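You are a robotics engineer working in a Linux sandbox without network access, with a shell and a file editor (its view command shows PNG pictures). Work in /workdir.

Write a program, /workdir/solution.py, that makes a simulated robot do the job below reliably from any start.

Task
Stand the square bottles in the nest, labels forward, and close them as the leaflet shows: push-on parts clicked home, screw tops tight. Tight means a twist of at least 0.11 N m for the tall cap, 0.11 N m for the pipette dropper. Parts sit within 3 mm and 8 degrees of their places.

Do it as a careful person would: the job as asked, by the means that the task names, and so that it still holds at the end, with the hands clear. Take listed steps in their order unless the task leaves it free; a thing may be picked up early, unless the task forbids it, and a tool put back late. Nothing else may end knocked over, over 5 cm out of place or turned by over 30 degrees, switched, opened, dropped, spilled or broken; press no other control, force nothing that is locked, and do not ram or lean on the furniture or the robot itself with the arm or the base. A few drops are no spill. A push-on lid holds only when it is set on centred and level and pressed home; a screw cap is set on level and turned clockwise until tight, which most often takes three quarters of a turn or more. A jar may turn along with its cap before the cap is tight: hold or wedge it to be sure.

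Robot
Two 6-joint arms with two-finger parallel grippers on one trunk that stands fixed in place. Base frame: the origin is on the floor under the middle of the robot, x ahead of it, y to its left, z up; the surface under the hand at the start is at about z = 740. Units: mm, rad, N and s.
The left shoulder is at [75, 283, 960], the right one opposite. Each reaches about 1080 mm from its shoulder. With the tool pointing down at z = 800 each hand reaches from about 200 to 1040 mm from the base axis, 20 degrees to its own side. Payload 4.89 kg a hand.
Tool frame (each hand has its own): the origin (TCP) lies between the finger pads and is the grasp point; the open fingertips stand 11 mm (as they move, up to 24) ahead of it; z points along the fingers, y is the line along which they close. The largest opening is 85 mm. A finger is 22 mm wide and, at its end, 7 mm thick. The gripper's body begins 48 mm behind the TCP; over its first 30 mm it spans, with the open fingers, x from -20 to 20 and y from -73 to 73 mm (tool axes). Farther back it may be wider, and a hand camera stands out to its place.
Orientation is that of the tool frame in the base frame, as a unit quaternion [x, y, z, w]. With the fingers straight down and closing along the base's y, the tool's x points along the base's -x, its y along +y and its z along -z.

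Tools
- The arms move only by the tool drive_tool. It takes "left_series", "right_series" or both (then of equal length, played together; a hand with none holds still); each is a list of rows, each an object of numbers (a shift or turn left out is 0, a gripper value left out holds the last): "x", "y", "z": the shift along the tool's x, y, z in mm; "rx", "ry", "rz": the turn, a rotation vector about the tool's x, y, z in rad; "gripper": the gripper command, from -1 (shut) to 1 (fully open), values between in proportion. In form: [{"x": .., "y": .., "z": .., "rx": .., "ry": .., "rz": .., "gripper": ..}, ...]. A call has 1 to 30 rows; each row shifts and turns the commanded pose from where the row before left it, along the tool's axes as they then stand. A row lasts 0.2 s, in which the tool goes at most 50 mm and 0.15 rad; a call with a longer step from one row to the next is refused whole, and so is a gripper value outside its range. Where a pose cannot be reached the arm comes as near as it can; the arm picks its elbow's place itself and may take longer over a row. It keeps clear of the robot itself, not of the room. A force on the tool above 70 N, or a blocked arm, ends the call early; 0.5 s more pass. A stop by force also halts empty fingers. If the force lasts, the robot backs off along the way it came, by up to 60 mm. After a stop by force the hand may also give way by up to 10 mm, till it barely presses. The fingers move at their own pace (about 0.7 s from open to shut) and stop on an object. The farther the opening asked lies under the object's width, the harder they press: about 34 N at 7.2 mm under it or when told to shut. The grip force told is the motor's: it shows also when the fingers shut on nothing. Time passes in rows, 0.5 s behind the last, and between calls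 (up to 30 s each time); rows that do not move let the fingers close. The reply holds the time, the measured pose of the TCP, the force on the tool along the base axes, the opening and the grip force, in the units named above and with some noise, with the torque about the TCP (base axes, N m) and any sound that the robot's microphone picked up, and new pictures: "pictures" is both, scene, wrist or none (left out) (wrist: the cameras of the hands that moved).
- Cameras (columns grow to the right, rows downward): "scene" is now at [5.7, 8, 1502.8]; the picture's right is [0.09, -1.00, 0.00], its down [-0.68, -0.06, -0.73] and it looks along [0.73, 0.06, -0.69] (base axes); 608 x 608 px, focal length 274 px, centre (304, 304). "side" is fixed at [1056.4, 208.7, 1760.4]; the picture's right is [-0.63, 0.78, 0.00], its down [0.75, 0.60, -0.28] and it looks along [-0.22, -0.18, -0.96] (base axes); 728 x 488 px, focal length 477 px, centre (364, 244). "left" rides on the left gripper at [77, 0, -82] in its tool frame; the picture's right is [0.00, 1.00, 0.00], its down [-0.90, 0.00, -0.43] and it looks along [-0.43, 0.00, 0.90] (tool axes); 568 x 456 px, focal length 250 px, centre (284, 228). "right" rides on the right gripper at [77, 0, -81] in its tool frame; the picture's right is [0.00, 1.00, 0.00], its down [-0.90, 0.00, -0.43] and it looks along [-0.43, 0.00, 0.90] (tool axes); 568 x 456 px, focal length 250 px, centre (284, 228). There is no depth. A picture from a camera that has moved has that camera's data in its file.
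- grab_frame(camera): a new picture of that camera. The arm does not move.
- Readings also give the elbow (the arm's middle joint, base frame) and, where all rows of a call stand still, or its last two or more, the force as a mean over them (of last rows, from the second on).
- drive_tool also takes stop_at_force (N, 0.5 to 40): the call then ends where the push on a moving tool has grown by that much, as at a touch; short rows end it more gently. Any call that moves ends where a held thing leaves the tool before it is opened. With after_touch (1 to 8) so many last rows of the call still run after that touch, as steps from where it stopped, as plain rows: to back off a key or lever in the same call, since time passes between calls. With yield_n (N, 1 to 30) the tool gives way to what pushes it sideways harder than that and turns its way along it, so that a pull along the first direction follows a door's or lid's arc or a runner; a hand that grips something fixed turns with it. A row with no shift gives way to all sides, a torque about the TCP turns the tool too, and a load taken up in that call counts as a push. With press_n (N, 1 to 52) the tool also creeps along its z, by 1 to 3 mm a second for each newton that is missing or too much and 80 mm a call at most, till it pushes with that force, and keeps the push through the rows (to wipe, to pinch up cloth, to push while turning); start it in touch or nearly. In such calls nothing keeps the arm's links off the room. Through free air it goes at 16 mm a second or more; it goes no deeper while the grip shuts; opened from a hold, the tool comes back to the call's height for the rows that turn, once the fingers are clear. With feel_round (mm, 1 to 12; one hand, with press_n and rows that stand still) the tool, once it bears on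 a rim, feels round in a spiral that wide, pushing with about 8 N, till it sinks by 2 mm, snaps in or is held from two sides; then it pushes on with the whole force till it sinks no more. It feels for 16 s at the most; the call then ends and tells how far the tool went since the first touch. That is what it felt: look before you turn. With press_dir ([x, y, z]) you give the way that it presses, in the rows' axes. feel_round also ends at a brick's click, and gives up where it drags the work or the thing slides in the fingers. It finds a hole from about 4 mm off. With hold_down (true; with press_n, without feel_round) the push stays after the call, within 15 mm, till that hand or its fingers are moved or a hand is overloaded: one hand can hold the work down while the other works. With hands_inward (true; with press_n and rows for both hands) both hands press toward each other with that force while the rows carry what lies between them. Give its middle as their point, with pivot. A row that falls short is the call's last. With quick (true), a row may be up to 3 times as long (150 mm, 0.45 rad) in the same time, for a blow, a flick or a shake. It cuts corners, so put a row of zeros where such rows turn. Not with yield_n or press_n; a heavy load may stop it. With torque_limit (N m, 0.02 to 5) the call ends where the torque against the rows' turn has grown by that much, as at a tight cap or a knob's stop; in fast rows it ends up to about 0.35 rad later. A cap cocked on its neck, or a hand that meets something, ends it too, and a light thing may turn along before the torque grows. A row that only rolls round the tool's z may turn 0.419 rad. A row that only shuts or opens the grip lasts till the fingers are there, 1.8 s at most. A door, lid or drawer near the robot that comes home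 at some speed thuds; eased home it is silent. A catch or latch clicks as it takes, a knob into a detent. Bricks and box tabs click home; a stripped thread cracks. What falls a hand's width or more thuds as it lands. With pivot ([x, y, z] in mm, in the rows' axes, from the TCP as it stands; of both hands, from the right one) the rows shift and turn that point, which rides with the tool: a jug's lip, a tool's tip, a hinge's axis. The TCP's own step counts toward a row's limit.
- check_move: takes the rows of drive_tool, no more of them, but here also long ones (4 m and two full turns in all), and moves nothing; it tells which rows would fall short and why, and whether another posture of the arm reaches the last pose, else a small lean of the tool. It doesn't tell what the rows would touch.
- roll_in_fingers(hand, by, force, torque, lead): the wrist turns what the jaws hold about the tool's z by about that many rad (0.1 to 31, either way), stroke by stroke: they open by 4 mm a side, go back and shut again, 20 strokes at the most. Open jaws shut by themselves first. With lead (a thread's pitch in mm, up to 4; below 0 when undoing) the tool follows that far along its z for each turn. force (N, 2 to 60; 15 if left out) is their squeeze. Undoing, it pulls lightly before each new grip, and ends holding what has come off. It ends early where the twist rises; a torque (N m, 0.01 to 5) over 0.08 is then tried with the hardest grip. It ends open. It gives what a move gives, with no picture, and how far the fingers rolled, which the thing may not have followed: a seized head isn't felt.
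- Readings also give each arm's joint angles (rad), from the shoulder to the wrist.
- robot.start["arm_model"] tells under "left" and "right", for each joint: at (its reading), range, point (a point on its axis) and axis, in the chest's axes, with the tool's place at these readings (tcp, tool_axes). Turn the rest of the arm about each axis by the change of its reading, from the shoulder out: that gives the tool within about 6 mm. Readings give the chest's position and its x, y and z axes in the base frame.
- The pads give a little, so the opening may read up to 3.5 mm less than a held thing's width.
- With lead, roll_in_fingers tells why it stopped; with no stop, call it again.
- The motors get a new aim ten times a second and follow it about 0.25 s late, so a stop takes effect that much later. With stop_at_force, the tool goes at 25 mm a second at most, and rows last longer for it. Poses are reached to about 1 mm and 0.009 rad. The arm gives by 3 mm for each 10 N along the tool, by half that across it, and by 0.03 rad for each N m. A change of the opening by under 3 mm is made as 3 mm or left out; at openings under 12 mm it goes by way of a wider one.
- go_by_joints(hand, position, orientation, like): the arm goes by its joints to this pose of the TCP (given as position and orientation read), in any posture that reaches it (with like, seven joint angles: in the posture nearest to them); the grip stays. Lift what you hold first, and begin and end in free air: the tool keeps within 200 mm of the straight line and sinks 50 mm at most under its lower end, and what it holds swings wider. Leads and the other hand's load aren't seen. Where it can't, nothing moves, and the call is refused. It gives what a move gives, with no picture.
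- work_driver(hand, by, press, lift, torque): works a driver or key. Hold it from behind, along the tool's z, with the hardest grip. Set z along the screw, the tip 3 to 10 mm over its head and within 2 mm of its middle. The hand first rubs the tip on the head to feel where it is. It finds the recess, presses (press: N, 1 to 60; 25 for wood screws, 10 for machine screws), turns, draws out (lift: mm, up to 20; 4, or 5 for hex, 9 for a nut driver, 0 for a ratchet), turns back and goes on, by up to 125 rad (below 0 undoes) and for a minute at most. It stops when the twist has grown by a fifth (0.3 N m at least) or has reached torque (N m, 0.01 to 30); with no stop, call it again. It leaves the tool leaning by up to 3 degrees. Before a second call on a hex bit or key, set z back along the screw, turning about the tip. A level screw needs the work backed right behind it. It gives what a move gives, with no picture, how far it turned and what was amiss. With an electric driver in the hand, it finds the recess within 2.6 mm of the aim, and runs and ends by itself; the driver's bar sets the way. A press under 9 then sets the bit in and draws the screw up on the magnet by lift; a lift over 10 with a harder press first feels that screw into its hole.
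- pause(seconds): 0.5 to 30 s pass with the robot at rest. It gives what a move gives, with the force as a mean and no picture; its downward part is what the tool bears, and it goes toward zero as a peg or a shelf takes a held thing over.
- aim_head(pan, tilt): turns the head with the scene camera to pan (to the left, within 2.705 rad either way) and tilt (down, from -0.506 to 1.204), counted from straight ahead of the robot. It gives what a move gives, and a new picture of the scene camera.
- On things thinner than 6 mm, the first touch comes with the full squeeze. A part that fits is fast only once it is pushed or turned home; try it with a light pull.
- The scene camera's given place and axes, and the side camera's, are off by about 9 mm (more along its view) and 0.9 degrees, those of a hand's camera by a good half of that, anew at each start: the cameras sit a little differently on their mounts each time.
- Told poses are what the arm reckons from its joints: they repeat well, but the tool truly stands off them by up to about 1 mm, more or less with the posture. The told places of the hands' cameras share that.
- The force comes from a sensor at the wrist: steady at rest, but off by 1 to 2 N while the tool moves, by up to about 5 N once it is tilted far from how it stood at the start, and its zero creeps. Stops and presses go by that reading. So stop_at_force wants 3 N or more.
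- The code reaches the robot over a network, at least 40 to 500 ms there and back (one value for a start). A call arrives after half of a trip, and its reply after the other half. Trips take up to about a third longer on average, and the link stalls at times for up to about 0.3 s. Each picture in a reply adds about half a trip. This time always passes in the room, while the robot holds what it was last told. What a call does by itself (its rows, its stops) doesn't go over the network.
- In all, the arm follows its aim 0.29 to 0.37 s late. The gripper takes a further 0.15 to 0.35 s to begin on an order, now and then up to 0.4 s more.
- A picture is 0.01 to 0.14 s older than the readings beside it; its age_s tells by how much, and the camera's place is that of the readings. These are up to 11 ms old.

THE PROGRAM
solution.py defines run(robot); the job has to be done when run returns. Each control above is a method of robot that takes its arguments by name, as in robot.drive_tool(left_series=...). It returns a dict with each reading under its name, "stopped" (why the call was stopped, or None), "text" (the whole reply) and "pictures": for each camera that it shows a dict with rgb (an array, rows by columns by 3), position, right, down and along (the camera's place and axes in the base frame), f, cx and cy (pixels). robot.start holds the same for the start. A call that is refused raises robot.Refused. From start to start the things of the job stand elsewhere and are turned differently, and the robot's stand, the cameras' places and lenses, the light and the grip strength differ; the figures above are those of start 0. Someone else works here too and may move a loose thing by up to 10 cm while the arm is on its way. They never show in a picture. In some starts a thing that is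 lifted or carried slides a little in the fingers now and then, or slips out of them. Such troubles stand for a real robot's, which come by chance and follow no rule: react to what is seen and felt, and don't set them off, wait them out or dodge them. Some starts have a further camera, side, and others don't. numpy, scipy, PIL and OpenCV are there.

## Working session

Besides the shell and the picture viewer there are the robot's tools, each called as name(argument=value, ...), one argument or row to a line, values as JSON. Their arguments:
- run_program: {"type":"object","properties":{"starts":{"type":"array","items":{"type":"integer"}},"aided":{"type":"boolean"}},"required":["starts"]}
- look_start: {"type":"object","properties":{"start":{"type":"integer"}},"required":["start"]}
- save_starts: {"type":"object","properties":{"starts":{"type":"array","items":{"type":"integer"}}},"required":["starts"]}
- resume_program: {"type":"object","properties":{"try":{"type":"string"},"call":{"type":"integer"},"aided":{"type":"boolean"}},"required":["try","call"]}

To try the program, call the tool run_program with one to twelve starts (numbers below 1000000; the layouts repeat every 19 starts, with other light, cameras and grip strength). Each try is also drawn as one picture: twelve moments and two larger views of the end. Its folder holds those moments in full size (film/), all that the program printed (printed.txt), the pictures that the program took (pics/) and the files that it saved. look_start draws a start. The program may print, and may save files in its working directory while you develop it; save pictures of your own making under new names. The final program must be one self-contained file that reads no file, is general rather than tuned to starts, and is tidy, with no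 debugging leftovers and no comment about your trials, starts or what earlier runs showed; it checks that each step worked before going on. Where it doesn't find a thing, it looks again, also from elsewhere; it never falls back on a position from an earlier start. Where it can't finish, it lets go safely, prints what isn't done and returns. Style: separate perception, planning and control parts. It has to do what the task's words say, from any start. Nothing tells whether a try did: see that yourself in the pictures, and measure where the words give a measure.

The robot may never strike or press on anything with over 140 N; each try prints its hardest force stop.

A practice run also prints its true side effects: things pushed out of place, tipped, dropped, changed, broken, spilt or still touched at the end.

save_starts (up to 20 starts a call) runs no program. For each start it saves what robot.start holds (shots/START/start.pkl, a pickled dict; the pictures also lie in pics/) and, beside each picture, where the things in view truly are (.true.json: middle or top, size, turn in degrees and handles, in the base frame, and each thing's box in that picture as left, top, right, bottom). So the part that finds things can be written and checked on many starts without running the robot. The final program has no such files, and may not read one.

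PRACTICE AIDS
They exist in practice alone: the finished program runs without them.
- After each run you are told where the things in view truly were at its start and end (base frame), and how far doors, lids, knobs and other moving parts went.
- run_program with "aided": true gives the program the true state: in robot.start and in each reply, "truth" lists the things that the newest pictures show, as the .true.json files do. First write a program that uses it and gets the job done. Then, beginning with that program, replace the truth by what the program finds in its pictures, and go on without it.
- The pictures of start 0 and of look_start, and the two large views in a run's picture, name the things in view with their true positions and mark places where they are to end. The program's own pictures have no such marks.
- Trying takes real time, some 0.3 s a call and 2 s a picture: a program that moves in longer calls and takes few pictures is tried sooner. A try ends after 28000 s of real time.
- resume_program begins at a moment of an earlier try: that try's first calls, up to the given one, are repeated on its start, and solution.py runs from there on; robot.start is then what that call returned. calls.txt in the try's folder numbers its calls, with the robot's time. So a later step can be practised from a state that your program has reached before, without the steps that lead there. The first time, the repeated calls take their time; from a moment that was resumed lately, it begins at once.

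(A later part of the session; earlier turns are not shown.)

```bash
cd /workdir && cat src/c1_camera.py src/c3_fitting.py src/c4_search.py
```

```text
# ======================================================================================================
# Perception: cameras and pictures
# ======================================================================================================

@dataclass
class Lens:
    """What is known of a camera: its place on its carrier, its zoom and the bias of the carrier's told place."""
    mount: np.ndarray
    zoom: float = 1.0
    bias: np.ndarray = (0.0, 0.0, 0.0)


def picture_pose(picture):
    """The told pose of the camera that took a picture."""
    u, _, v = np.linalg.svd(np.stack([picture["right"], picture["down"], picture["along"]], 1))
    return frame(u @ v, picture["position"])


def sample(image, pixels):
    """An image's values at an array of (column, row) places."""
    flat = pixels.reshape(-1, 2).astype(np.float32)
    rows = np.pad(flat, ((0, 256 - len(flat) % 256), (0, 0))).reshape(-1, 256, 2)
    values = np.concatenate([cv2.remap(image, rows[i:i + 30000], None, cv2.INTER_LINEAR,
                                       borderMode=cv2.BORDER_REPLICATE) for i in range(0, len(rows), 30000)])
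    return values.reshape((-1,) + image.shape[2:])[:len(flat)].reshape(pixels.shape[:-1] + image.shape[2:])


def paint_likelihoods(rgb):
    """How well each paint explains each of a list of colours."""
    red, green, blue = rgb.T
    total = red + green + blue + 30
    looks = 100 * np.stack([np.log(total / 30), (red - green) / total, (red + green - 2 * blue) / total], 1)
    result = 0
    for clusters in np.swapaxes(np.array(list(COLOURS.values()), np.float32), 0, 1):
        share, mean, spread = clusters[:, 0], clusters[:, 1::2], clusters[:, 2::2]
        squares = looks ** 2 @ spread.T ** -2 - 2 * looks @ (mean / spread ** 2).T + ((mean / spread) ** 2).sum(1)
        result = result + share / spread.prod(1) / np.square(np.square(np.square(1 + squares / 13)))
    return result


def balanced(image):
    """An image with exposure and colour cast set so that board, table and mat have their usual colours."""
    colours, gains = image[::9, ::9].reshape(-1, 3), np.ones(3, np.float32)
    for _ in range(3):
        chances = paint_likelihoods(colours / gains)[:, :len(GROUND_COLOURS)]
        ground = chances.max(1) > 2e-6
        gains = np.median(np.vstack([colours[ground] / GROUND_COLOURS[chances[ground].argmax(1)],
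                                     np.ones((40, 3), np.float32)]), 0)
    return image / gains


def paint_evidence(image):
    """For each pixel and paint, from 0 to 255: does the paint explain it better than the background near it does?"""
    chances = paint_likelihoods(balanced(image).reshape(-1, 3)).reshape(image.shape[:2] + (-1,))
    coarse = chances[2::4, 2::4]
    shares = cv2.GaussianBlur(coarse[..., :4] / (coarse.sum(-1, keepdims=True) + 1e-7), (0, 0), 8)
    background = np.einsum("ijk,ijk->ij", chances[..., :4], cv2.resize(shares, image.shape[1::-1]))
    background += chances @ np.full(len(PAINTS), 0.06, np.float32) + 1e-6
    return (255 * chances / (chances + background[..., None])).astype(np.uint8)


class View:
    """A picture with its camera, and the parts of the robot (in the carrier's frame) that hide things in it."""

    def __init__(self, picture, camera, carrier, lens, screens=()):
        self.rgb, self.camera, self.carrier, self.lens, self.screens = picture["rgb"], camera, carrier, lens, screens
        self.told_focal = picture["f"]
        self.centre = np.array([picture["cx"], picture["cy"]]) - 0.5
        self.size = np.array(self.rgb.shape[1::-1])
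        self.smooth = cv2.GaussianBlur(self.rgb.astype(np.float32), (0, 0), 0.6)

    @cached_property
    def evidence(self):
        return np.ascontiguousarray(np.moveaxis(paint_evidence(self.smooth), 2, 0))

    def paint_at(self, pixels, paints):
        """The evidence, from 0 to 1, for the paints (given by their numbers) at the pixels."""
        result = np.zeros(pixels.shape[:-1])
        for paint in set(np.ravel(paints)) - {-1}:
            chosen = np.broadcast_to(np.equal(paints, paint), result.shape)
            result[chosen] = sample(self.evidence[paint], pixels[chosen]) / 255
        return result

    @property
    def tool(self):
        return shifted(self.carrier, self.lens.bias)

    @property
    def pose(self):
        return self.tool @ self.lens.mount

    @property
    def eye(self):
        return self.pose[:3, 3]

    @property
    def focal(self):
        return self.told_focal * self.lens.zoom

    def project(self, points):
        pose = self.pose
        local = (points - pose[:3, 3]) @ pose[:3, :3]
        return np.clip(local[..., :2] / np.maximum(local[..., 2:], 1e-3) * self.focal, -9e3, 9e3) + self.centre

    def contains(self, pixels, border=3):
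        return ((pixels >= border) & (pixels <= self.size - 1 - border)).all(-1)

    def on_level(self, pixels, z):
        """Where the rays through pixels meet a level plane."""
        flat = (np.asarray(pixels, float) - self.centre) / self.focal
        rays = np.concatenate([flat, np.ones_like(flat[..., :1])], -1) @ self.pose[:3, :3].T
        return self.eye + rays * (z - self.eye[2]) / np.minimum(rays[..., 2:], -1e-3)
# ======================================================================================================
# Perception: fitting the outlines of models to edges in pictures
# ======================================================================================================

def hidden(view, points, solids=()):
    """Whether the grippers or any of the solids stand between the points and the camera."""
    eye, to_tool = view.eye, inverse(view.tool)
    result = np.zeros(len(points), bool)
    for group, pts, at in ((solids, points, eye), (view.screens, carry(to_tool, points), carry(to_tool, eye))):
        ways = unit(pts - at)
        for solid in group:
            to_solid, size = solid.pose[:3, 3] - at, sum(h * h for h in solid.half)
            near = np.flatnonzero(((ways @ to_solid) ** 2 > to_solid @ to_solid - size) & ~result)
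            if len(near):
                result[near] = solid.blocks(pts[near], at)
    return result


def outline(view, shape, pose, solids=(), spacing=2.0):
    """Visible points of a shape's silhouette and paint borders.

    Gives the points in the shape's frame, their outward normals in the picture, the paints on their inner and outer
    side (-1 for whatever lies behind) and the share of a full sample that each stands for.
    """
    eye = carry(inverse(pose), view.eye)
    facing = (((eye - shape.face_centres) * shape.face_normals).sum(1) > 0)[shape.edge_faces]
    faces = np.where(facing[:, :1], shape.edge_faces, shape.edge_faces[:, ::-1])
    paints, rim = shape.face_paints[faces], facing[:, 0] != facing[:, 1]
    border = facing.all(1) & (paints[:, 0] != paints[:, 1]) & (paints[:, 1] >= 0)
    ends = view.project(carry(pose, shape.edge_ends))
    spans = np.minimum(length(ends[:, 1] - ends[:, 0]), 700) / spacing
    counts = np.where((rim | border) & (paints[:, 0] >= 0) & (spans > 0.02), np.ceil(spans), 0).astype(int)
    edge = np.repeat(np.arange(len(counts)), counts)
    along = (np.arange(len(edge)) - (np.cumsum(counts) - counts)[edge] + 0.5) / counts[edge]
    tangent = shape.edge_ends[edge, 1] - shape.edge_ends[edge, 0]
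    points = shape.edge_ends[edge, 0] + along[:, None] * tangent
    pixels = view.project(carry(pose, points))
    normals = unit((view.project(carry(pose, points + 0.1 * unit(tangent))) - pixels)[:, ::-1] * [1, -1])
    inner = view.project(carry(pose, points + 0.1 * unit(shape.face_centres[faces[edge, 0]] - points))) - pixels
    normals *= -np.sign((normals * inner).sum(1))[:, None]
    rays = points + np.geomspace(1, 70, 14)[:, None, None] * unit(eye - points)
    keep = view.contains(pixels, 5) & ~shape.holds(rays, 0.15).any(0)
    world, camera = carry(pose, points[keep]), view.pose
    aside = 2.5 * (normals[keep] @ camera[:3, :2].T) * length(world - view.eye)[:, None] / view.focal
    world = world + 3 * unit(view.eye - world)
    keep[keep] = ~hidden(view, np.vstack([world + aside, world - aside]), solids).reshape(2, -1).any(0)
    paints = np.stack([paints[edge, 0], np.where(rim[edge], -1, paints[edge, 1])], 1)
    return points[keep], normals[keep], paints[keep], (spans[edge] / counts[edge])[keep]


class Edges:
    """The edges that a picture shows within some reach (in pixels) of a shape's outline."""

    STEP = 0.5

    def __init__(self, view, shape, pose, reach, solids=(), spacing=2.0):
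        self.view = view
        self.points, self.normals, paints, self.shares = outline(view, shape, pose, solids, spacing)
        pixels = view.project(carry(pose, self.points))
        steps = np.arange(-reach - 2, reach + 2.01, self.STEP)
        lines = pixels[:, None] + steps[:, None] * self.normals[:, None]
        colours = sample(view.smooth, lines)
        slope = length(colours[:, 2:] - colours[:, :-2])
        before, here, after = slope[:, 2:-4], slope[:, 3:-3], slope[:, 4:-2]
        inner, outer = view.paint_at(lines, paints[:, :1]), view.paint_at(lines, paints[:, 1:])
        inner, outer = np.minimum(1.7 * inner, 1), np.minimum(1.7 * outer, 1)
        outer = np.where(paints[:, 1:] < 0, 1 - inner, outer)
        worth = (0.1 + 0.9 * inner[:, :-8]) * (0.1 + 0.9 * outer[:, 8:]) * here ** 2 / (here ** 2 + 7.0 ** 2)
        worth *= (here >= before) & (here > after)
        best = (worth * np.sqrt(here) * np.exp(-0.5 * (steps[4:-4] / reach) ** 2)).argmax(1)
        at = np.arange(len(best)), best
        peak = 0.5 * (after[at] - before[at]) / np.maximum(2 * here[at] - before[at] - after[at], 1e-6)
        self.places = (pixels * self.normals).sum(1) + steps[4:-4][best] + self.STEP * np.clip(peak, -0.5, 0.5)
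        self.worth = worth[at]

    def misfit(self, pose):
        """How far, in pixels, each edge lies outside the outline at this pose."""
        return self.places - (self.view.project(carry(pose, self.points)) * self.normals).sum(1)


def improve(misfit, weights, values, spreads, scale, rounds=3):
    """Robust Gauss-Newton steps. The values are drawn toward zero, each as its spread allows."""
    spreads = np.asarray(spreads, float)
    for _ in range(rounds):
        errors = misfit(values)
        slopes = np.stack([(misfit(values + step) - errors) / 1e-3 for step in 1e-3 * np.eye(len(values))], 1)
        robust = weights / (1 + (errors / scale) ** 2) ** 2
        normal = slopes.T @ (robust[:, None] * slopes) + np.diag(spreads ** -2)
        values = values - np.linalg.solve(normal, slopes.T @ (robust * errors) + values / spreads ** 2)
    return values


def nudged(pose, values, about, axes=np.eye(3)):
    """A pose shifted by three values (mm) along the axes and turned by three more (degrees) about a point."""
    rotation = Rotation.from_rotvec(axes @ np.radians(values[3:6])).as_matrix()
    return shifted(turned_about(pose, about, rotation), axes @ values[:3])


def fit_pose(views, shape, pose, spreads, reaches=(5, 3, 2), solids=(), axes=np.eye(3), spacing=2.0):
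    """The pose at which the shape's outline fits the views, and the share of the outline that edges then bear out.

    The spreads tell how far the pose may be off along and about the axes.
    """
    about = shape.middle(pose)
    values, support = np.zeros(7), 0.0
    for reach in reaches:
        found = [Edges(view, shape, nudged(pose, values, about, axes), reach, solids, spacing) for view in views]
        shares, worth = np.concatenate([e.shares for e in found]), np.concatenate([e.worth for e in found])
        if shares.sum() < 5:
            return pose, 0.0

        def misfit(v):
            moved = nudged(pose, v, about, axes)
            return np.concatenate([edges.misfit(moved) for edges in found]) - v[6]

        values = improve(misfit, 2 * shares * worth, values, [*spreads, 0.3], max(0.45 * reach, 0.9))
        support = np.average(np.exp(-0.5 * (misfit(values) / 0.8) ** 2) * np.minimum(3 * worth, 1), weights=shares)
    return nudged(pose, values, about, axes), support


def calibrate(views, board, solids, reaches):
    """Adjusts the lens of one hand's views till the board and the nest fit in all of them; gives the board's pose."""
    lens = views[0].lens
    offset = inverse(CAMERA_MOUNT) @ lens.mount
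    values = np.concatenate([offset[:3, 3], np.degrees(turn_between(CAMERA_MOUNT, lens.mount)),
                             [100 * (lens.zoom - 1)], np.zeros(15)])
    spreads = [4, 4, 8, .6, .6, .6] + [.4] + [20, 20, 3, .03, .03, 3] + [3, 3, .05, .01, .01, 1] + [.3, .3, .3]

    def poses(v):
        lens.mount, lens.zoom = CAMERA_MOUNT @ nudged(np.eye(4), v[:6], np.zeros(3)), 1 + v[6] / 100
        moved = nudged(board, v[7:13], board[:3, 3])
        nest = nudged(moved @ NEST_ON_BOARD, v[13:19], board[:3, 3])
        return moved, nest, nest

    for reach in reaches:
        now = poses(values)
        with_nest = [*solids, NEST.solids[0].placed(now[1])]
        found = [(k, Edges(view, shape, now[k], reach, solids if shape is NEST else with_nest, 6)) for view in views
                 for k, shape in enumerate((BOARD_TOP, NEST, NEST_FOOT))]

        def misfit(v):
            moved = poses(v)
            return np.concatenate([edges.misfit(moved[k]) - v[19 + k] for k, edges in found])

        weights = np.concatenate([edges.shares * edges.worth for _, edges in found])
        values = improve(misfit, weights, values, spreads, max(0.4 * reach, 0.7))
    calibrate.debug = values, misfit(values), weights, found
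    return poses(values)[1] @ inverse(NEST_ON_BOARD)


def anchored(view, shape, pose, solids):
    """A copy of a view whose camera is shifted a little, so that a thing of known pose shows just where it should."""
    seen, _ = fit_pose([view], shape, pose, [1, 1, 0.1, 0.01, 0.01, 0.01], (3, 2), solids,
                       axes_from(shape.middle(pose) - view.eye, EX + 0.1 * EY))
    view = copy.copy(view)
    view.carrier = shifted(view.carrier, (pose - seen)[:3, 3])
    return view
# ======================================================================================================
# Perception: finding things
# ======================================================================================================

class Scene:
    """Where the board, the leaflet, other clutter and the things of the job are known to be."""

    def __init__(self, board):
        self.board, self.leaflet, self.clutter, self.poses = board, None, [], {}

    @property
    def nest(self):
        return self.board @ NEST_ON_BOARD

    def seat(self, name):
        """The pose that a thing is to end in."""
        step = STEPS[name]
        return (self.nest if step.base == "nest" else self.poses[step.base]) @ frame(at=step.seat)

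    def ground(self, points):
        """The height of the board or the table under the points."""
        local = carry(inverse(self.board), points)
        return self.board[2, 3] + BOARD.height * BOARD.holds(local * [1, 1, 0] + EZ)

    def screens(self, *without):
        """The solids that stand on the table and the board, but for the named things."""
        solids = [s.placed(self.nest) for s in NEST.solids + NEST_FOOT.solids]
        solids += [s.placed(self.board) for s in HOLDERS + SIDE_BENCH]
        if self.leaflet is not None and "leaflet" not in without:
            solids += [s.placed(self.leaflet) for s in LEAFLET.solids]
        if "clutter" not in without:
            solids += self.clutter
        return solids + [s.placed(pose) for name, pose in self.poses.items() if name not in without
                         for s in SHAPES[name].solids]

    def obstacles(self, *without):
        return [s.placed(self.board) for s in [TABLE] + BOARD.solids] + self.screens(*without)


class Sight:
    """A view, with a mask of where it shows a given level free of the grippers and of some solids."""

    CELL = 4

    def __init__(self, view, level, solids=()):
        self.view = view
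        pixels = np.stack(np.meshgrid(*(np.arange(0, n, self.CELL) for n in view.size)), -1)
        blocked = hidden(view, view.on_level(pixels, level).reshape(-1, 3), solids).reshape(pixels.shape[:2])
        self.mask = cv2.erode((~blocked & view.contains(pixels)).astype(np.float32), np.ones((3, 3)))

    def paint_at(self, points, paints):
        """The evidence for the paints at points in space, and how far each point is in sight."""
        pixels = self.view.project(points)
        return self.view.paint_at(pixels, paints), sample(self.mask, pixels / self.CELL)


def climb(score, pose, about, spreads, rounds=4, count=150):
    """A random search for a better score near a pose; `about` is a point in the pose's own frame."""
    rng = np.random.default_rng(0)
    for i in range(rounds):
        steps = rng.normal(size=(count, 6)) * spreads * 0.7 ** i * (np.arange(count) > 0)[:, None]
        rotation = Rotation.from_rotvec(np.radians(steps[:, 3:])).as_matrix() @ pose[:3, :3]
        tries = frame(rotation, carry(pose, about) + steps[:, :3] - rotation @ about)
        scores = score(tries)
        pose = tries[scores.argmax()]
    return pose, scores.max()


def find_plate(views, shape, paint, poses, spreads):
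    """The best of many poses for a large flat shape, with its paint inside its edges and not outside; its score."""
    sights = [Sight(view, TABLE_HEIGHT) for view in views]
    half = np.array([shape.radius, shape.radius + shape.stretch, 0])
    rim = np.array([(x, y, 0) for x, y in zip(*grid(*2 * [np.linspace(-1, 1, 6)])) if max(abs(x), abs(y)) == 1])

    def score(tries, band):
        points = carry(tries, np.vstack([rim * (half - band), rim * (half + band)]) + shape.height * EZ)
        found = [sight.paint_at(points, PAINTS.index(paint)) for sight in sights]
        votes = sum(seen * (np.minimum(evidence, 0.5) - 0.25) for evidence, seen in found)
        return (votes[:, :len(rim)].sum(1) - 0.5 * votes[:, len(rim):].sum(1)) / len(rim)

    scores = np.concatenate([score(chunk, 30) for chunk in np.array_split(poses, len(poses) // 3000 + 1)])
    return max((climb(lambda tries: score(tries, 9), poses[i], np.zeros(3), spreads, 6)
                for i in np.argsort(-scores)[:4]), key=lambda found: found[1])


def find_board(views):
    x, y, turn = grid(np.arange(450, 1000, 20), np.arange(-340, 341, 20), np.arange(-40, 41, 8))
    poses = frame(spin(EZ, turn), np.stack([x, y, 0 * x + TABLE_HEIGHT], 1))
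    return find_plate(views, BOARD, "board", poses, [12, 12, 0, 0, 0, 3])


def find_leaflet(views, scene):
    """The leaflet's pose, upright or on its back, and the share of its outline that edges bear out."""
    x, y, turn = grid(np.arange(-380, 300, 35), np.arange(-455, 456, 35), np.arange(0, 360, 15))
    places = scene.board @ frame(spin(EZ, turn), np.stack([x, y, 0 * x], 1))
    fits = []
    for posture, lean in ((LEAFLET_UPRIGHT, 0.01), (LEAFLET_ON_ITS_BACK, 2)):
        spreads = [15, 15, 4 * lean, lean, lean, 5]
        pose, score = find_plate(views, LEAFLET, "white", places @ posture, spreads)
        fits.append((score, *fit_pose(views, LEAFLET, pose, spreads, (8, 5, 3, 2), spacing=8)))
    return max(fits, key=lambda fit: fit[0] * fit[2])[1:]


def work_area(scene, step):
    """A grid of points on the table."""
    x, y = np.meshgrid(*(np.arange(*span, step) for span in WORK_AREA), indexing="ij")
    return carry(scene.board, np.stack([x, y, 0 * x], -1))


def mean_evidence(sights, points, paint):
    """The evidence for a paint at the points, averaged over the views that show them, near views counting most."""
    total, weights = 0, 1e-3
    for sight in sights:
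        evidence, seen = sight.paint_at(points, paint)
        weight = seen * (200 / length(points - sight.view.eye)) ** 2
        total, weights = total + weight * evidence, weights + weight
    return (total / (weights + 0.1)).astype(np.float32)


def find_clutter(views, scene):
    """Cylinders that cover a cloth or the like beside the board."""
    step = 5
    points = work_area(scene, step) + 20 * EZ
    sights = [Sight(view, points[0, 0, 2], scene.screens("clutter")) for view in views]
    pale = (mean_evidence(sights, points, PAINTS.index("white")) > 0.3) & (scene.ground(points) <= scene.board[2, 3])
    pale = cv2.morphologyEx(pale.astype(np.uint8), cv2.MORPH_CLOSE, np.ones((3, 3)))
    depth, solids = step * cv2.distanceTransform(pale, cv2.DIST_L2, 5), []
    while depth.max() > 19 and len(solids) < 12:
        radius, centre = min(depth.max(), 90), points.reshape(-1, 3)[depth.argmax()]
        solids.append(Solid(frame(at=centre), (radius, radius, min(radius + 5, 55)), radius))
        depth[length(points - centre) + depth < radius + 18] = 0
    return solids


def paint_score(sights, shape, poses):
    """For each pose, the mean evidence for the shape's paints over the area that it would cover in the views."""
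    points, normals, paints = shape.skin(90)
    world, total, weights = carry(poses, points), 0, 0.03 * len(points)
    for sight in sights:
        toward = (inverse(poses) @ [*sight.view.eye, 1])[:, None, :3] - points
        distance = length(toward)
        evidence, seen = sight.paint_at(world, paints)
        facing = (toward * normals).sum(2) / distance
        weight = seen * (paints >= 0) * np.clip(3 * facing, 0, 1) * (200 / distance) ** 2
        total, weights = total + (weight * evidence).sum(1), weights + weight.sum(1)
    return total / weights


def resting_poses(name, spot, scene):
    """Poses in which a thing could stand or lie about a spot."""
    shape = SHAPES[name]
    offsets = np.linspace(-1, 1, 5) * shape.radius * (0.8 if name in BOTTLES else 0.5)
    lying, poses = axes_from(heading(np.arange(0, 360, 12)), EZ), []
    postures = [(lying, shape.radius), (spin(EZ, np.arange(0, 90, 15 if name in BOTTLES else 90)), shape.waist)]
    if name in BOTTLES:
        postures.append((lying @ spin(EZ, 45), 1.3 * shape.radius))
    for rotations, height in postures:
        x, y, i = grid(offsets, offsets, range(len(rotations)))
        waists = spot + np.stack([x, y, 0 * x], 1)
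        waists[:, 2] = scene.ground(waists) + height
        poses.append(frame(rotations[i], waists - shape.waist * rotations[i, :, 2]))
    return np.concatenate(poses)


def resting_spreads(pose):
    """How far a thing that rests about this way may be off: one that stands does so upright."""
    return [3, 3, 0.5, 1, 1, 12] if abs(pose[2, 2]) > 0.9 else [3, 3, 1, 12, 12, 12]


def likely_spots(sights, name, scene, near, radius, count):
    """The places where all paints of a thing come together best."""
    shape, step = SHAPES[name], 5
    points = work_area(scene, step)
    points[..., 2] = scene.ground(points) + shape.radius
    paints = set(shape.paints) - {-1}
    blur = shape.radius / step * (0.2 + 0.25 * len(paints))
    strength = np.prod([cv2.GaussianBlur(mean_evidence(sights, points, paint), (0, 0), blur) for paint in paints], 0)
    if near is not None:
        strength *= length((points - near)[..., :2]) < radius
    spots, floor = [], max(0.1 ** len(paints), strength.max() * 0.45 ** len(paints))
    while len(spots) < count and strength.max() > floor:
        spots.append(points.reshape(-1, 3)[strength.argmax()])
        strength[length(points - spots[-1]) < 2 * shape.radius + 5] = 0
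    return spots


def nearest_views(views, point, solids, count):
    showing = [view for view in views
               if view.contains(view.project(point), 8) and not hidden(view, point[None], solids)[0]]
    return sorted(showing, key=lambda view: length(view.eye - point))[:count]


def search(views, name, scene, near=None, radius=0.0):
    """Candidates for a loose thing's pose, each with its score from 0 to 1, the best first."""
    shape, solids, found = SHAPES[name], scene.screens(name), []
    sights = {view: Sight(view, scene.board[2, 3] + 8 + shape.radius, solids) for view in views}
    for spot in likely_spots(sights.values(), name, scene, near, radius, 8 if near is None else 3):
        close = nearest_views(views, spot, solids, 4)
        if not close:
            continue
        score = partial(paint_score, [sights[view] for view in close], shape)
        poses = resting_poses(name, spot, scene)
        scores, fits = score(poses), []
        floor = 0.75 * scores.max()
        while len(fits) < (10 if shape.height < 40 else 5) and scores.max() > max(floor, 0.15):
            pose = poses[scores.argmax()]
            scores[(length(turn_between(pose, poses)) < 0.47) & (np.abs(poses[:, 2, 3] - pose[2, 3]) < 4)] = 0
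            pose, _ = climb(score, pose, shape.waist * EZ, [3, 3, 0, 0, 0, 4], 3, 60)
            pose, _ = fit_pose(close, shape, pose, [5, 5, 0.2, 3, 3, 15], (6, 4), solids, spacing=3)
            pose, support = fit_pose(close, shape, pose, resting_spreads(pose), (4, 3, 2), solids)
            fits.append((pose, support * score(pose[None])[0]))
        found += fits
    found.sort(key=lambda fit: -fit[1])
    middles = [shape.middle(pose) for pose, _ in found]
    return [fit for i, fit in enumerate(found) if all(length(m - middles[i]) > shape.height for m in middles[:i])]


def right_way_round(views, name, pose, solids):
    """The lookalike of a pose that the thing's marks bear out, or None if the views leave it open."""
    poses = pose @ lookalikes(name)
    if name not in MARKS:
        return pose
    light, dark, facing = np.swapaxes(np.array(MARKS[name], float), 0, 1)
    contrast, seen = np.zeros(len(poses)), np.zeros(len(poses))
    for (i, candidate), view in itertools.product(enumerate(poses), views):
        points = carry(candidate, [light, dark])
        pixels, toward = view.project(points), view.eye - points[0]
        squareness = (unit(toward) * (facing @ candidate[:3, :3].T)).sum(1)
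        weight = np.clip(squareness - 0.25, 0, 0.4) * (200 / length(toward)) ** 2 / 3
        weight *= view.contains(pixels).all(0) & ~hidden(view, points[0], solids) & ~hidden(view, points[1], solids)
        lightness = np.log(sample(view.smooth, pixels) + 6).mean(-1)
        contrast[i] += weight @ np.clip(lightness[0] - lightness[1], -0.1, 0.6)
        seen[i] += weight.sum()
    contrast /= seen + 0.1
    best, second = np.argsort(-contrast)[:2]
    if contrast[best] > max(contrast[second], 0) + (0.25 if name in BOTTLES else 0.09):
        return poses[best]
    ruled_out = (seen > 0.5) & (contrast < (0.12 if name in BOTTLES else 0.03))
    return poses[ruled_out.argmin()] if ruled_out.sum() == len(poses) - 1 and seen[~ruled_out] < 0.1 else None
```

```bash
cd /workdir && cat src/d1_paths.py src/d2_grasps.py src/e_control.py
```

```text
# ======================================================================================================
# Planning: the arms, collisions and paths
# ======================================================================================================

class Arm:
    """Closed-form kinematics of one arm. The left arm is worked out as the mirror image of a right one."""

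    def __init__(self, hand, start):
        model = start["arm_model"][hand]
        mirror = 1.0 if hand == "right" else -1.0
        self.mirror = np.diag([1.0, mirror, 1.0, 1.0])
        points = (np.array(model["point"] + [model["tcp"]]) + start["chest position"]) * [1, mirror, 1]
        base, _, _, elbow, wrist1, wrist2, flange, tcp = points
        inward = heading(90 + np.degrees(model["at"][0]))
        link = unit(np.array(model["axis"][5]) * [1, mirror, 1])
        self.base = base
        self.upper, self.fore = length(np.cross(elbow - base, inward)), length(wrist1 - elbow)
        self.offset = (wrist2 - base) @ inward
        self.wrist = abs((flange - wrist2) @ link)
        self.tool = length(np.cross(tcp - wrist2, link))
        self.limits = np.delete(np.array(model["range"]), 2, 0) + np.outer([.05, .05, .25, .08, .1, .08], [1, -1])
        self.limits[4, 0] = np.pi - self.limits[4, 1]

    def joints(self, poses):
        """The joint angles for tool poses, and whether each is within reach."""
        poses = self.mirror @ poses @ self.mirror
        centre = poses[..., :3, 3] - self.tool * poses[..., :3, 2] - self.base
        radius = np.maximum(length(centre[..., :2]), self.offset + 1)
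        pan = np.arctan2(centre[..., 1], centre[..., 0]) - np.arcsin(self.offset / radius)
        hand = spin(EZ, -np.degrees(pan)) @ poses[..., :3, :3] @ TOOL_DOWN
        pitch = np.arctan2(hand[..., 0, 2], hand[..., 2, 2])
        out = np.sqrt(radius ** 2 - self.offset ** 2) - self.wrist * np.cos(pitch)
        up = centre[..., 2] + self.wrist * np.sin(pitch)
        bend = (out ** 2 + up ** 2 - self.upper ** 2 - self.fore ** 2) / (2 * self.upper * self.fore)
        elbow = np.arccos(np.clip(bend, -1, 1))
        lift = np.arctan2(out, up) - np.arctan2(self.fore * np.sin(elbow), self.upper + self.fore * np.cos(elbow))
        q = np.stack([pan, lift, elbow, lift + elbow - pitch, np.arccos(np.clip(-hand[..., 1, 2], -1, 1)),
                      np.arctan2(-hand[..., 1, 0], hand[..., 1, 1])], -1)
        return q, ((q > self.limits[:, 0]) & (q < self.limits[:, 1])).all(-1)

    def rotations(self, q):
        """The tool's orientation at these joint angles."""
        d = np.degrees(q).T
        hand = spin(EZ, d[0]) @ spin(EY, d[1] + d[2] - d[3]) @ spin(EX, 90 - d[4]) @ spin(EZ, -d[5]) @ TOOL_DOWN
        return self.mirror[:3, :3] @ hand @ self.mirror[:3, :3]

    def balls(self, q):
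        """Centres and radii of balls that cover the links, for a stack of postures."""
        out, inward = heading(np.degrees(q[:, 0])), heading(90 + np.degrees(q[:, 0]))

        def leaning(angle):
            return np.sin(angle)[:, None] * out + np.cos(angle)[:, None] * EZ

        elbow = self.base + self.upper * leaning(q[:, 1])
        wrist1 = elbow + self.fore * leaning(q[:, 1] + q[:, 2])
        wrist2 = wrist1 + self.offset * inward
        link = leaning(q[:, 1] + q[:, 2] - q[:, 3] + np.pi / 2)
        tubes = [(wrist2 - 18 * link, wrist2 + self.wrist * link, 43, 5),
                 (wrist1 - 12 * inward, wrist2 - 35 * inward, 43, 5),
                 (elbow + 7 * inward, wrist1 + 7 * inward, 46, 12),
                 (elbow, elbow + 150 * inward, 64, 5),
                 ((self.base + elbow) / 2 + 138 * inward, elbow + 138 * inward, 57, 6)]
        centres = np.concatenate([np.linspace(a, b, n, axis=1) for a, b, _, n in tubes], 1)
        return centres @ self.mirror[:3, :3], np.concatenate([np.full(n, float(r)) for _, _, r, n in tubes])

    def way(self, a, b):
        """Poses along a straight line of the TCP, with the wrist turning the way that its joints allow."""
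        qa, qb = self.joints(a)[0], self.joints(b)[0]
        count = int(max(length(b[:3, 3] - a[:3, 3]) / 12, np.abs(qb - qa).max() / 0.07)) + 3
        poses = blend(a, b, np.linspace(0, 1, count))
        if length(turn_between(a, b)) > 0.3 or np.abs(qb - qa).max() > 2:
            poses[:, :3, :3] = self.rotations(np.linspace(qa, qb, count))
        return poses

    def strain(self, q):
        """A cost that grows toward a stretched elbow and toward the ends of the wrist's ranges."""
        room = np.minimum(q - self.limits[:, 0], self.limits[:, 1] - q)
        return (np.clip(1 - room / 0.35, 0, 1) ** 2).sum(-1)


class Space:
    """What one hand, at a given opening and with what it holds, has to keep clear of."""

    ARM_MARGIN, BODY_MARGIN, OTHER_ARM_MARGIN, FAR = 10.0, 4.0, 25.0, 30.0

    def __init__(self, arm, solids, opening, load=None, other_balls=None):
        self.arm, self.solids, self.other_balls = arm, solids, other_balls
        centres, radii = hand_balls(round(opening))
        radii = radii + self.BODY_MARGIN * (radii > 5)
        self.camera_balls = np.flatnonzero(centres[:, 0] > 60)
        if load is not None:
            centres, radii = np.vstack([centres, load[0]]), np.concatenate([radii, load[1]])
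        self.centres, self.radii = centres, radii

    def clearance(self, poses):
        """For each tool pose the least gap to anything, FAR at most; minus infinity if it is out of reach."""
        poses = poses.reshape(-1, 4, 4)
        q, within = self.arm.joints(poses)
        gaps = np.full(len(poses), -np.inf)
        for chunk in np.array_split(np.flatnonzero(within), within.sum() // 400 + 1):
            if len(chunk):
                gaps[chunk] = self._gaps(poses[chunk], q[chunk])
        return gaps

    def _gaps(self, poses, q):
        hand = carry(poses, self.centres)
        links, link_radii = self.arm.balls(q)
        centres = np.concatenate([hand, links], 1)
        radii = np.concatenate([self.radii, link_radii + self.ARM_MARGIN])
        low, high = centres.min(0), centres.max(0)
        middle, spread = (low + high) / 2, (high - low) / 2 + radii[:, None] + self.FAR
        own = length(hand[:, self.camera_balls, None] - links[:, None, 5:22]) - link_radii[5:22]
        gaps = np.minimum(3 * (own.min((1, 2)) - 25), self.FAR)
        for solid in self.solids:
            reach = np.abs(solid.pose[:3, :3]) @ solid.half
            near = (np.abs(middle - solid.pose[:3, 3]) < spread + reach).all(1)
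            if near.any():
                gaps = np.minimum(gaps, (solid.distance(centres[:, near]) - radii[near]).min(1))
        if self.other_balls is not None:
            others, other_radii = self.other_balls
            other_radii = other_radii + self.OTHER_ARM_MARGIN
            near = (np.abs(middle[:, None] - others) < spread[:, None] + other_radii[:, None]).all(2)
            i, j = np.nonzero(near & (radii > 1)[:, None])
            if len(i):
                gaps = np.minimum(gaps, (length(centres[:, i] - others[j]) - radii[i] - other_radii[j]).min(1))
        return gaps

    def clearance_along(self, *stages):
        """The least clearance over several stacks of poses; later stacks are tried only where there is hope."""
        gaps = self.clearance(stages[0])
        for poses in stages[1:]:
            alive = gaps > 0
            gaps[alive] = np.minimum(gaps[alive], self.clearance(poses[alive]))
        return gaps

    def _is_free(self, poses, margin, ends):
        """Whether a way keeps the margin; near the path's two ends, as little as they have will do."""
        q = self.arm.joints(poses)[0]
        if np.abs(np.diff(q, axis=0)).max() > 0.45:
            return False
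        need = np.full(len(poses), float(margin))
        for end, gap in ends:
            away = length(poses[:, :3, 3] - end[:3, 3]) + 60 * length(turn_between(end, poses))
            need = np.minimum(need, gap - 0.3 + 0.15 * away if np.isfinite(gap) else np.where(away < 40, gap, margin))
        return (self.clearance(poses) >= need).all()

    def _stations(self, start, goal, extra, rng):
        """Poses that a path may go through."""
        stations = []
        for end, other in ((start, goal), (goal, start)):
            inward = unit((self.arm.base - end[:3, 3]) * [1, 1, 0])
            stations += [backed(end, 50), backed(end, 110)]
            for rise in (30, 70, 120, 200, 300):
                stations += [shifted(end, rise * EZ), shifted(end, rise * (EZ + 0.5 * inward)),
                             frame(other[:3, :3], end[:3, 3] + rise * EZ)]
        direct = self.arm.way(start, goal)
        for _ in range(extra):
            rotation = direct[rng.integers(len(direct)), :3, :3]
            if rng.random() < 0.4:
                rotation = axes_from(-EZ, np.cross(rotation[:, 1], -EZ))
            at = direct[rng.integers(len(direct)), :3, 3] + rng.uniform([-150, -150, 0], [120, 150, 320])
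            stations.append(frame(rotation, at))
        return np.array(stations)

    def path(self, start, goal):
        """A list of straight ways from start to goal (a lazy roadmap search), or None."""
        rng = np.random.default_rng(0)
        ends = [(end, self.clearance(end)[0]) for end in (start, goal)]
        for margin, extra in ((18, 20), (12, 60), (5, 120)):
            stations = self._stations(start, goal, extra, rng)
            nodes = np.concatenate([[start, goal], stations[self.clearance(stations) > margin / 2]])
            q, at = self.arm.joints(nodes)[0], nodes[:, :3, 3]
            cost = np.hypot(length(at[:, None] - at), 90 * length(q[:, None, 3:] - q[:, 3:])) + 30
            done, queue = {0: []}, [(cost[0, j] + cost[j, 1], cost[0, j], 0, j) for j in range(1, len(nodes))]
            heapq.heapify(queue)
            for _ in range(6000):
                if not queue:
                    break
                _, spent, i, j = heapq.heappop(queue)
                if j in done:
                    continue
                way = self.arm.way(nodes[i], nodes[j])
                if not self._is_free(way, margin, ends):
                    continue
                done[j] = done[i] + [way]
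                if j == 1:
                    return done[j]
                for k in set(range(len(nodes))) - set(done):
                    heapq.heappush(queue, (spent + cost[j, k] + cost[k, 1], spent + cost[j, k], j, k))
        return None


def view_poses(target, distances, directions, rows=(-0.55, -0.2)):
    """Tool poses whose camera has the target clear above the fingers, with each one's direction from the target."""
    index, distance, row, roll = grid(range(len(directions)), distances, rows, np.arange(0, 360, 20))
    toward = unit(np.asarray(directions, float))[index]
    in_picture = axes_from(np.stack([0 * row, row, 0 * row + 1], -1), EX)
    rotation = axes_from(-toward, EY + 0.01 * EX) @ spin(EZ, roll) @ np.swapaxes(in_picture, 1, 2)
    return frame(rotation, target + distance[:, None] * toward) @ inverse(CAMERA_MOUNT), toward


def dome(leans, step=20):
    """Directions that lean from the vertical by the given angles, to all sides."""
    lean, azimuth = grid(leans, np.arange(0, 360, step))
    keep = (lean > 0) | (azimuth == 0)
    return (heading(azimuth) * np.sin(np.radians(lean))[:, None] + np.cos(np.radians(lean))[:, None] * EZ)[keep]
# ======================================================================================================
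# Planning: grasps and transfers
# ======================================================================================================

STAND_OFF = 45.0
GRASP = np.dtype([("pose", float, (4, 4)), ("width", float), ("opening", float), ("approach", float, 3),
                  ("cost", float)])


@dataclass
class Transfer:
    """A way to take a thing to a goal pose."""
    hand: str
    grasp: np.ndarray      # the tool's pose in the thing's frame
    width: float
    opening: float
    approach: np.ndarray   # where the tool comes from, in its own frame
    goal: np.ndarray
    cost: float
    final: bool = False


def levelled(name, pose):
    """A round thing's pose, turned about its own axis so that its x axis points up, or ahead if it stands."""
    if name in BOTTLES:
        return pose
    return frame(axes_from(pose[:3, 2], EX if abs(pose[2, 2]) > 0.9 else EZ), pose[:3, 3])


def load_balls(name, grasp):
    """Small balls, in the tool frame, on a thing that is held."""
    points = carry(inverse(grasp), SHAPES[name].skin(50)[0])
    return points, np.full(len(points), 1.5)


def grasp_family(shape, rotations, width, band, cost):
    """Grasps at these orientations that put a stretch of the shape's axis between the pads; firmer ones cost less."""
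    tip, span = fingertip(width), band[1] - band[0]
    i, side, across, depth = grid(range(len(rotations)), (0, 180), np.linspace(-8, 8, 7), [1.6, 3, 4.5, 6, 8, 11, 17])
    poses = (frame(rotations[i] @ spin(EZ, side), np.mean(band) * EZ)
             @ frame(at=np.stack([across, 0 * across, depth - tip], 1)))
    axis = carry(inverse(poses), np.linspace(*band, 15)[:, None] * EZ)
    margins = np.minimum(PAD_HALF_WIDTH - np.abs(axis[..., 0]), tip - axis[..., 2])
    hold = np.minimum(np.clip(margins / 6, 0, 1).mean(1) * max(span / 19, 1), 1)
    centres, radii = hand_balls(round(width))
    gaps = np.min([(s.distance(carry(poses, centres[radii > 5])) - radii[radii > 5]).min(1) for s in shape.solids], 0)
    grasps = np.zeros(len(poses), GRASP)
    grasps["pose"], grasps["width"] = poses, width
    grasps["cost"] = cost + 40 * (1 - hold) + 80 * (1 - hold) ** 2 + 0.3 * np.abs(across)
    return grasps[(hold > 0.2) & (gaps > 0)]


@lru_cache(maxsize=None)
def basic_grasps(name):
    """A thing's grasps but for turns about its axis: across it, across its corners and from end to end."""
    shape, band = SHAPES[name], STEPS[name].band
    leaning = spin(EY, [0, 10, 20, 27, 35, 45, 55, 65, 78, 90, 102, 114, 126, 138, 150]) @ TOOL_DOWN
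    families = [grasp_family(shape, leaning, 2 * shape.radius, band, 0)]
    if name in BOTTLES:
        families.append(grasp_family(shape, spin(EZ, 45) @ leaning[5:], 2.6 * shape.radius, band, 45))
    elif shape.height < FULL_OPENING - 15:
        families.append(grasp_family(shape, axes_from([-EX], EY), shape.height, 2 * [shape.height / 2], 20))
    return np.concatenate(families)


def varied(grasps, count):
    """The few cheapest grasps of each orientation."""
    grasps = grasps[np.argsort(grasps["cost"])]
    tally, keep = Counter(), []
    for rotation in grasps["pose"][:, :3, :3].round(2).reshape(-1, 9):
        tally[tuple(rotation)] += 1
        keep.append(tally[tuple(rotation)] <= count)
    return grasps[keep]


def picks(name, pose, space_for):
    """The grasps by which one hand can take a thing, each with the opening and the way to come in with."""
    basic, standing = basic_grasps(name), abs(pose[2, 2]) > 0.9
    turns = range(0, 360, 90) if name in BOTTLES else range(0, 360, 15) if standing else range(-54, 55, 9)
    grasps = np.tile(varied(basic, 8) if standing else basic, (len(turns), 1))
    grasps["pose"] = frame(spin(EZ, turns))[:, None] @ grasps["pose"]
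    upward = pose[2, :3] @ grasps["pose"][..., :3, :3]
    grasps["cost"] += 45 * np.abs(upward[..., 1])
    grasps = grasps[(upward[..., 2] < -0.25) & (np.abs(upward[..., 1]) < 0.55)]
    found = []
    for width in np.unique(grasps["width"]):
        family = grasps[grasps["width"] == width]
        for slack, penalty in ((4, 20), (8, 7), (15, 0)):
            space, tools = space_for(width + slack), pose @ family["pose"]
            gaps = space.clearance(tools)
            family, tools, gaps = family[gaps > 0.1], tools[gaps > 0.1], gaps[gaps > 0.1]
            chosen = family.copy()
            chosen["opening"] = width + slack
            chosen["cost"] += penalty + 8 * np.maximum(2.5 - gaps, 0) + 12 * space.arm.strain(space.arm.joints(tools)[0])
            chosen = varied(chosen, 10)
            for swerve in (0, -25, 25, -55, 55):
                approach, tools = spin(EY, swerve) @ (-STAND_OFF * EZ), pose @ chosen["pose"]
                free = space.clearance_along(*(tools @ frame(at=k * approach) for k in (1, 0.6, 0.3, 0.12))) > 1
                chosen["approach"] = approach
                found.append(chosen[free])
                chosen = chosen[~free]
    return np.concatenate(found)


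def transfers(name, pose, picks_by_hand, goals, goal_costs, space_for):
    """The ways in which either hand can take a thing to one of the goals, the best first."""
    found = []
    for hand, grasps in picks_by_hand.items():
        grasps = varied(grasps, max(2, 400 // len(goals)))[:40000 // len(goals)]
        if not len(grasps):
            continue
        i, j = grid(range(len(grasps)), range(len(goals)))
        arm, tools = space_for(hand, 0).arm, goals[j] @ grasps["pose"][i]
        q, within = arm.joints(tools)
        roll = np.abs(q - arm.joints(pose @ grasps["pose"])[0][i])[:, 5]
        costs = (grasps["cost"][i] + goal_costs[j] + 12 * arm.strain(q) + 1.5 * roll
                 + 0.3 * angle_between(tools[:, :3, 2], -EZ)
                 + (0.02 if hand == "right" else -0.02) * (backed(tools, 250)[:, 1, 3] + pose[1, 3]))
        order = np.flatnonzero(within & (tools[:, 2, 2] < 0.05))
        order = order[np.argsort(costs[order])][:5000]
        for width in np.unique(grasps["width"]):
            k = order[grasps["width"][i[order]] == width]
            k = k[space_for(hand, width + 1).clearance(tools[k]) > 0.1]
            k = k[space_for(hand, width + 8).clearance_along(
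                shifted(tools[k], 2 * EZ), backed(tools[k], STAND_OFF), shifted(tools[k], 90 * EZ)) > 0.5]
            found += [Transfer(hand, *grasps[i[n]].item()[:4], goals[j[n]], costs[n]) for n in k[:300]]
    return sorted(found, key=lambda transfer: transfer.cost)


def staging_poses(name, standing, scene, space_for):
    """Standing or lying poses on open ground from which a thing is easy to take, with their costs."""
    shape, points = SHAPES[name], work_area(scene, 20).reshape(-1, 3)
    points[:, 2] = scene.ground(points)
    even = np.all([scene.ground(points + 42 * way) == points[:, 2] for way in AROUND], 0)
    room = np.min([solid.distance(points + 5 * EZ) for solid in scene.screens(name)], 0)
    local = carry(inverse(scene.board), points)
    costs = (0.3 * np.clip(100 - room, 0, None) + 0.04 * np.abs(local[:, 0]) + 0.04 * np.abs(local[:, 1])
             + 0.1 * np.clip(length(points[:, :2]) - 820, 0, None) + np.where(even & (room > 45), 0, np.inf))
    if standing:
        postures, leans = frame(spin(EZ, np.arange(0, 360, 30))), (0,)
    else:
        postures, leans = frame(axes_from(AROUND, EZ), shape.radius * EZ - shape.waist * AROUND), (30, 50)
    poses, pose_costs = [], []
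    while len(poses) < 10 and np.isfinite(costs.min()):
        poses.append(shifted(postures, points[costs.argmin()]))
        pose_costs.append(costs.min())
        costs[length(points - points[costs.argmin()]) < 85] = np.inf
    poses, pose_costs = np.concatenate(poses), np.repeat(pose_costs, len(postures))
    lean, swing = grid(leans, (-25, 0, 25))
    next_grasps = backed(frame(spin(EX, swing * (lean > 0)) @ spin(EY, lean) @ TOOL_DOWN, shape.waist * EZ), 45)
    ease = np.mean([np.any([space_for(hand, 45).clearance(poses @ grasp @ frame(spin(EZ, side))) > 6
                            for hand in HANDS for side in (0, 180)], 0) for grasp in next_grasps], 0)
    return poses[ease > 0.3], (pose_costs + 50 * (1 - ease))[ease > 0.3]


def plan_transfers(name, pose, scene, space_for, may_seat, detour_cost):
    """Transfers of a loose thing, the best first: into its seat, or else to where it can be taken better."""
    shape, step, found = SHAPES[name], STEPS[name], []
    by_hand = {hand: picks(name, pose, partial(space_for, hand)) for hand in HANDS}
    if may_seat:
        turn, short = grid([0] if name in BOTTLES else range(0, 360, 15), (0, 3, 6) if step.ledge else [0])
        across = {hand: grasps[grasps["width"] == 2 * shape.radius] for hand, grasps in by_hand.items()}
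        seats = scene.seat(name) @ frame(spin(EZ, turn), short[:, None] * EZ)
        found += [replace(plan, final=True) for plan in transfers(name, pose, across, seats, 2 * short, space_for)]
    ways = [(True, detour_cost), (False, detour_cost + 60)] if name in BOTTLES else [(False, detour_cost)]
    for standing, extra in ways:
        if min([plan.cost for plan in found], default=np.inf) > extra:
            goals, costs = staging_poses(name, standing, scene, space_for)
            if name in BOTTLES and not standing:
                goals = goals @ inverse(max(lookalikes(name), key=lambda turn: (pose @ turn)[2, 0]))
            if len(goals):
                found += transfers(name, pose, by_hand, goals, costs + extra, space_for)
    return sorted(found, key=lambda plan: plan.cost)
# ======================================================================================================
# Control
# ======================================================================================================

class Trouble(Exception):
    """A step did not go as planned."""


class Rig:
    """The robot's arms, grippers and cameras, worked by poses in the base frame."""

    ROW_LIMIT = 30

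    def __init__(self, robot):
        self.robot, self.reply = robot, robot.start
        self.arms = {hand: Arm(hand, robot.start) for hand in HANDS}
        self.lenses = {hand: Lens(CAMERA_MOUNT) for hand in HANDS}
        self._aims = {hand: self._told(hand) for hand in HANDS}

    def _told(self, hand):
        return frame(Rotation.from_quat(self.reply[hand + "_orientation"]).as_matrix(), self.reply[hand + "_position"])

    def pose(self, hand):
        return shifted(self._told(hand), self.lenses[hand].bias)

    def aim(self, hand):
        """The pose that the hand was last told to take."""
        return shifted(self._aims[hand], self.lenses[hand].bias)

    def opening(self, hand):
        return self.reply[hand + "_grip_width"]

    def force(self, hand):
        return np.array(self.reply[hand + "_ft_force"])

    def balls(self, hand):
        """Balls that cover an arm and its hand as they stand."""
        links, link_radii = self.arms[hand].balls(np.delete(self.reply[hand + "_joint angles"], 2)[None])
        centres, radii = hand_balls(round(self.opening(hand)))
        return np.vstack([links[0], carry(self.pose(hand), centres[::3])]), np.concatenate([link_radii, radii[::3] + 8])

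    def drive(self, hand, poses, **options):
        """One call that takes the hand through the poses, a row for each; tells why it stopped, if it did."""
        poses = shifted(np.array(poses), -np.asarray(self.lenses[hand].bias))
        steps = inverse(np.concatenate([[self._aims[hand]], poses[:-1]])) @ poses
        values = np.hstack([steps[:, :3, 3].round(4), Rotation.from_matrix(steps[:, :3, :3]).as_rotvec().round(6)])
        rows = [dict(zip(("x", "y", "z", "rx", "ry", "rz"), map(float, row))) for row in values]
        self.reply = self.robot.drive_tool(**{hand + "_series": rows}, **options)
        self._aims[hand] = self._told(hand) if self.reply["stopped"] else poses[-1]
        return self.reply["stopped"]

    def follow(self, hand, ways, pace=1.0):
        """Runs along straight ways, easing in and out of each, and comes to rest."""
        poses = []
        for way in ways:
            shift, turn = length(np.diff(way[:, :3, 3], axis=0)).max(), length(turn_between(way[:-1], way[1:])).max()
            count = int((len(way) - 1) * max(shift / 30, turn / 0.092) / pace) + 3
            s = np.arange(1, count + 1) / count
            for place in (3 * s ** 2 - 2 * s ** 3) * (len(way) - 1):
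                i = min(int(place), len(way) - 2)
                poses.append(blend(way[i], way[i + 1], [place - i])[0])
            poses.append(way[-1])
        poses += [poses[-1]]
        for i in range(0, len(poses), self.ROW_LIMIT):
            if self.drive(hand, poses[i:i + self.ROW_LIMIT]):
                raise Trouble(self.reply["stopped"])

    def grip(self, hand, opening):
        """Drives the fingers to an opening and tells the one that they reached."""
        command = float(np.clip(2 * opening / FULL_OPENING - 1, -1, 1))
        self.reply = self.robot.drive_tool(**{hand + "_series": [{"gripper": command}, {}]})
        return self.opening(hand)

    def view(self, hand):
        """A new picture from a hand that is at rest."""
        picture = self.robot.grab_frame(camera=hand)["pictures"][hand]
        carrier = frame(picture_pose(picture)[:3, :3] @ CAMERA_MOUNT[:3, :3].T, self._told(hand)[:3, 3])
        other = inverse(self.pose(hand)) @ self.pose(OTHER[hand])
        screens = hand_solids(self.opening(hand)) + [s.placed(other) for s in hand_solids(self.opening(OTHER[hand]))]
        return View(picture, hand, carrier, self.lenses[hand], screens)

    def line(self, hand, goal, pace=0.5):
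        self.follow(hand, [blend(self.aim(hand), goal, [0, 1])], pace)

    def settle(self, hand, goal):
        """Takes out what the arm has fallen short of a pose by."""
        for _ in range(2):
            error = inverse(self.pose(hand)) @ goal
            if length(error[:3, 3]) > 6:
                raise Trouble("the arm did not get there")
            if length(error[:3, 3]) > 0.3:
                self.drive(hand, 3 * [self.aim(hand) @ error])

    def feel(self, hand, shift, force, row=3.0):
        """Moves by a shift till the push on the tool has grown by a force; tells whether it did."""
        count = min(int(length(shift) / row) + 1, self.ROW_LIMIT - 1)
        shares = np.minimum(np.arange(1, count + 2) / count, 1)
        return bool(self.drive(hand, shifted(self.aim(hand), shares[:, None] * shift), stop_at_force=force))

    def press(self, hand, force, seconds, **options):
        """Pushes straight down with a force."""
        down = [float(part) for part in -self.pose(hand)[2, :3]]
        self.drive(hand, int(5 * seconds) * [self.aim(hand)], press_n=force, press_dir=down, **options)
        self._aims[hand] = self._told(hand)
```

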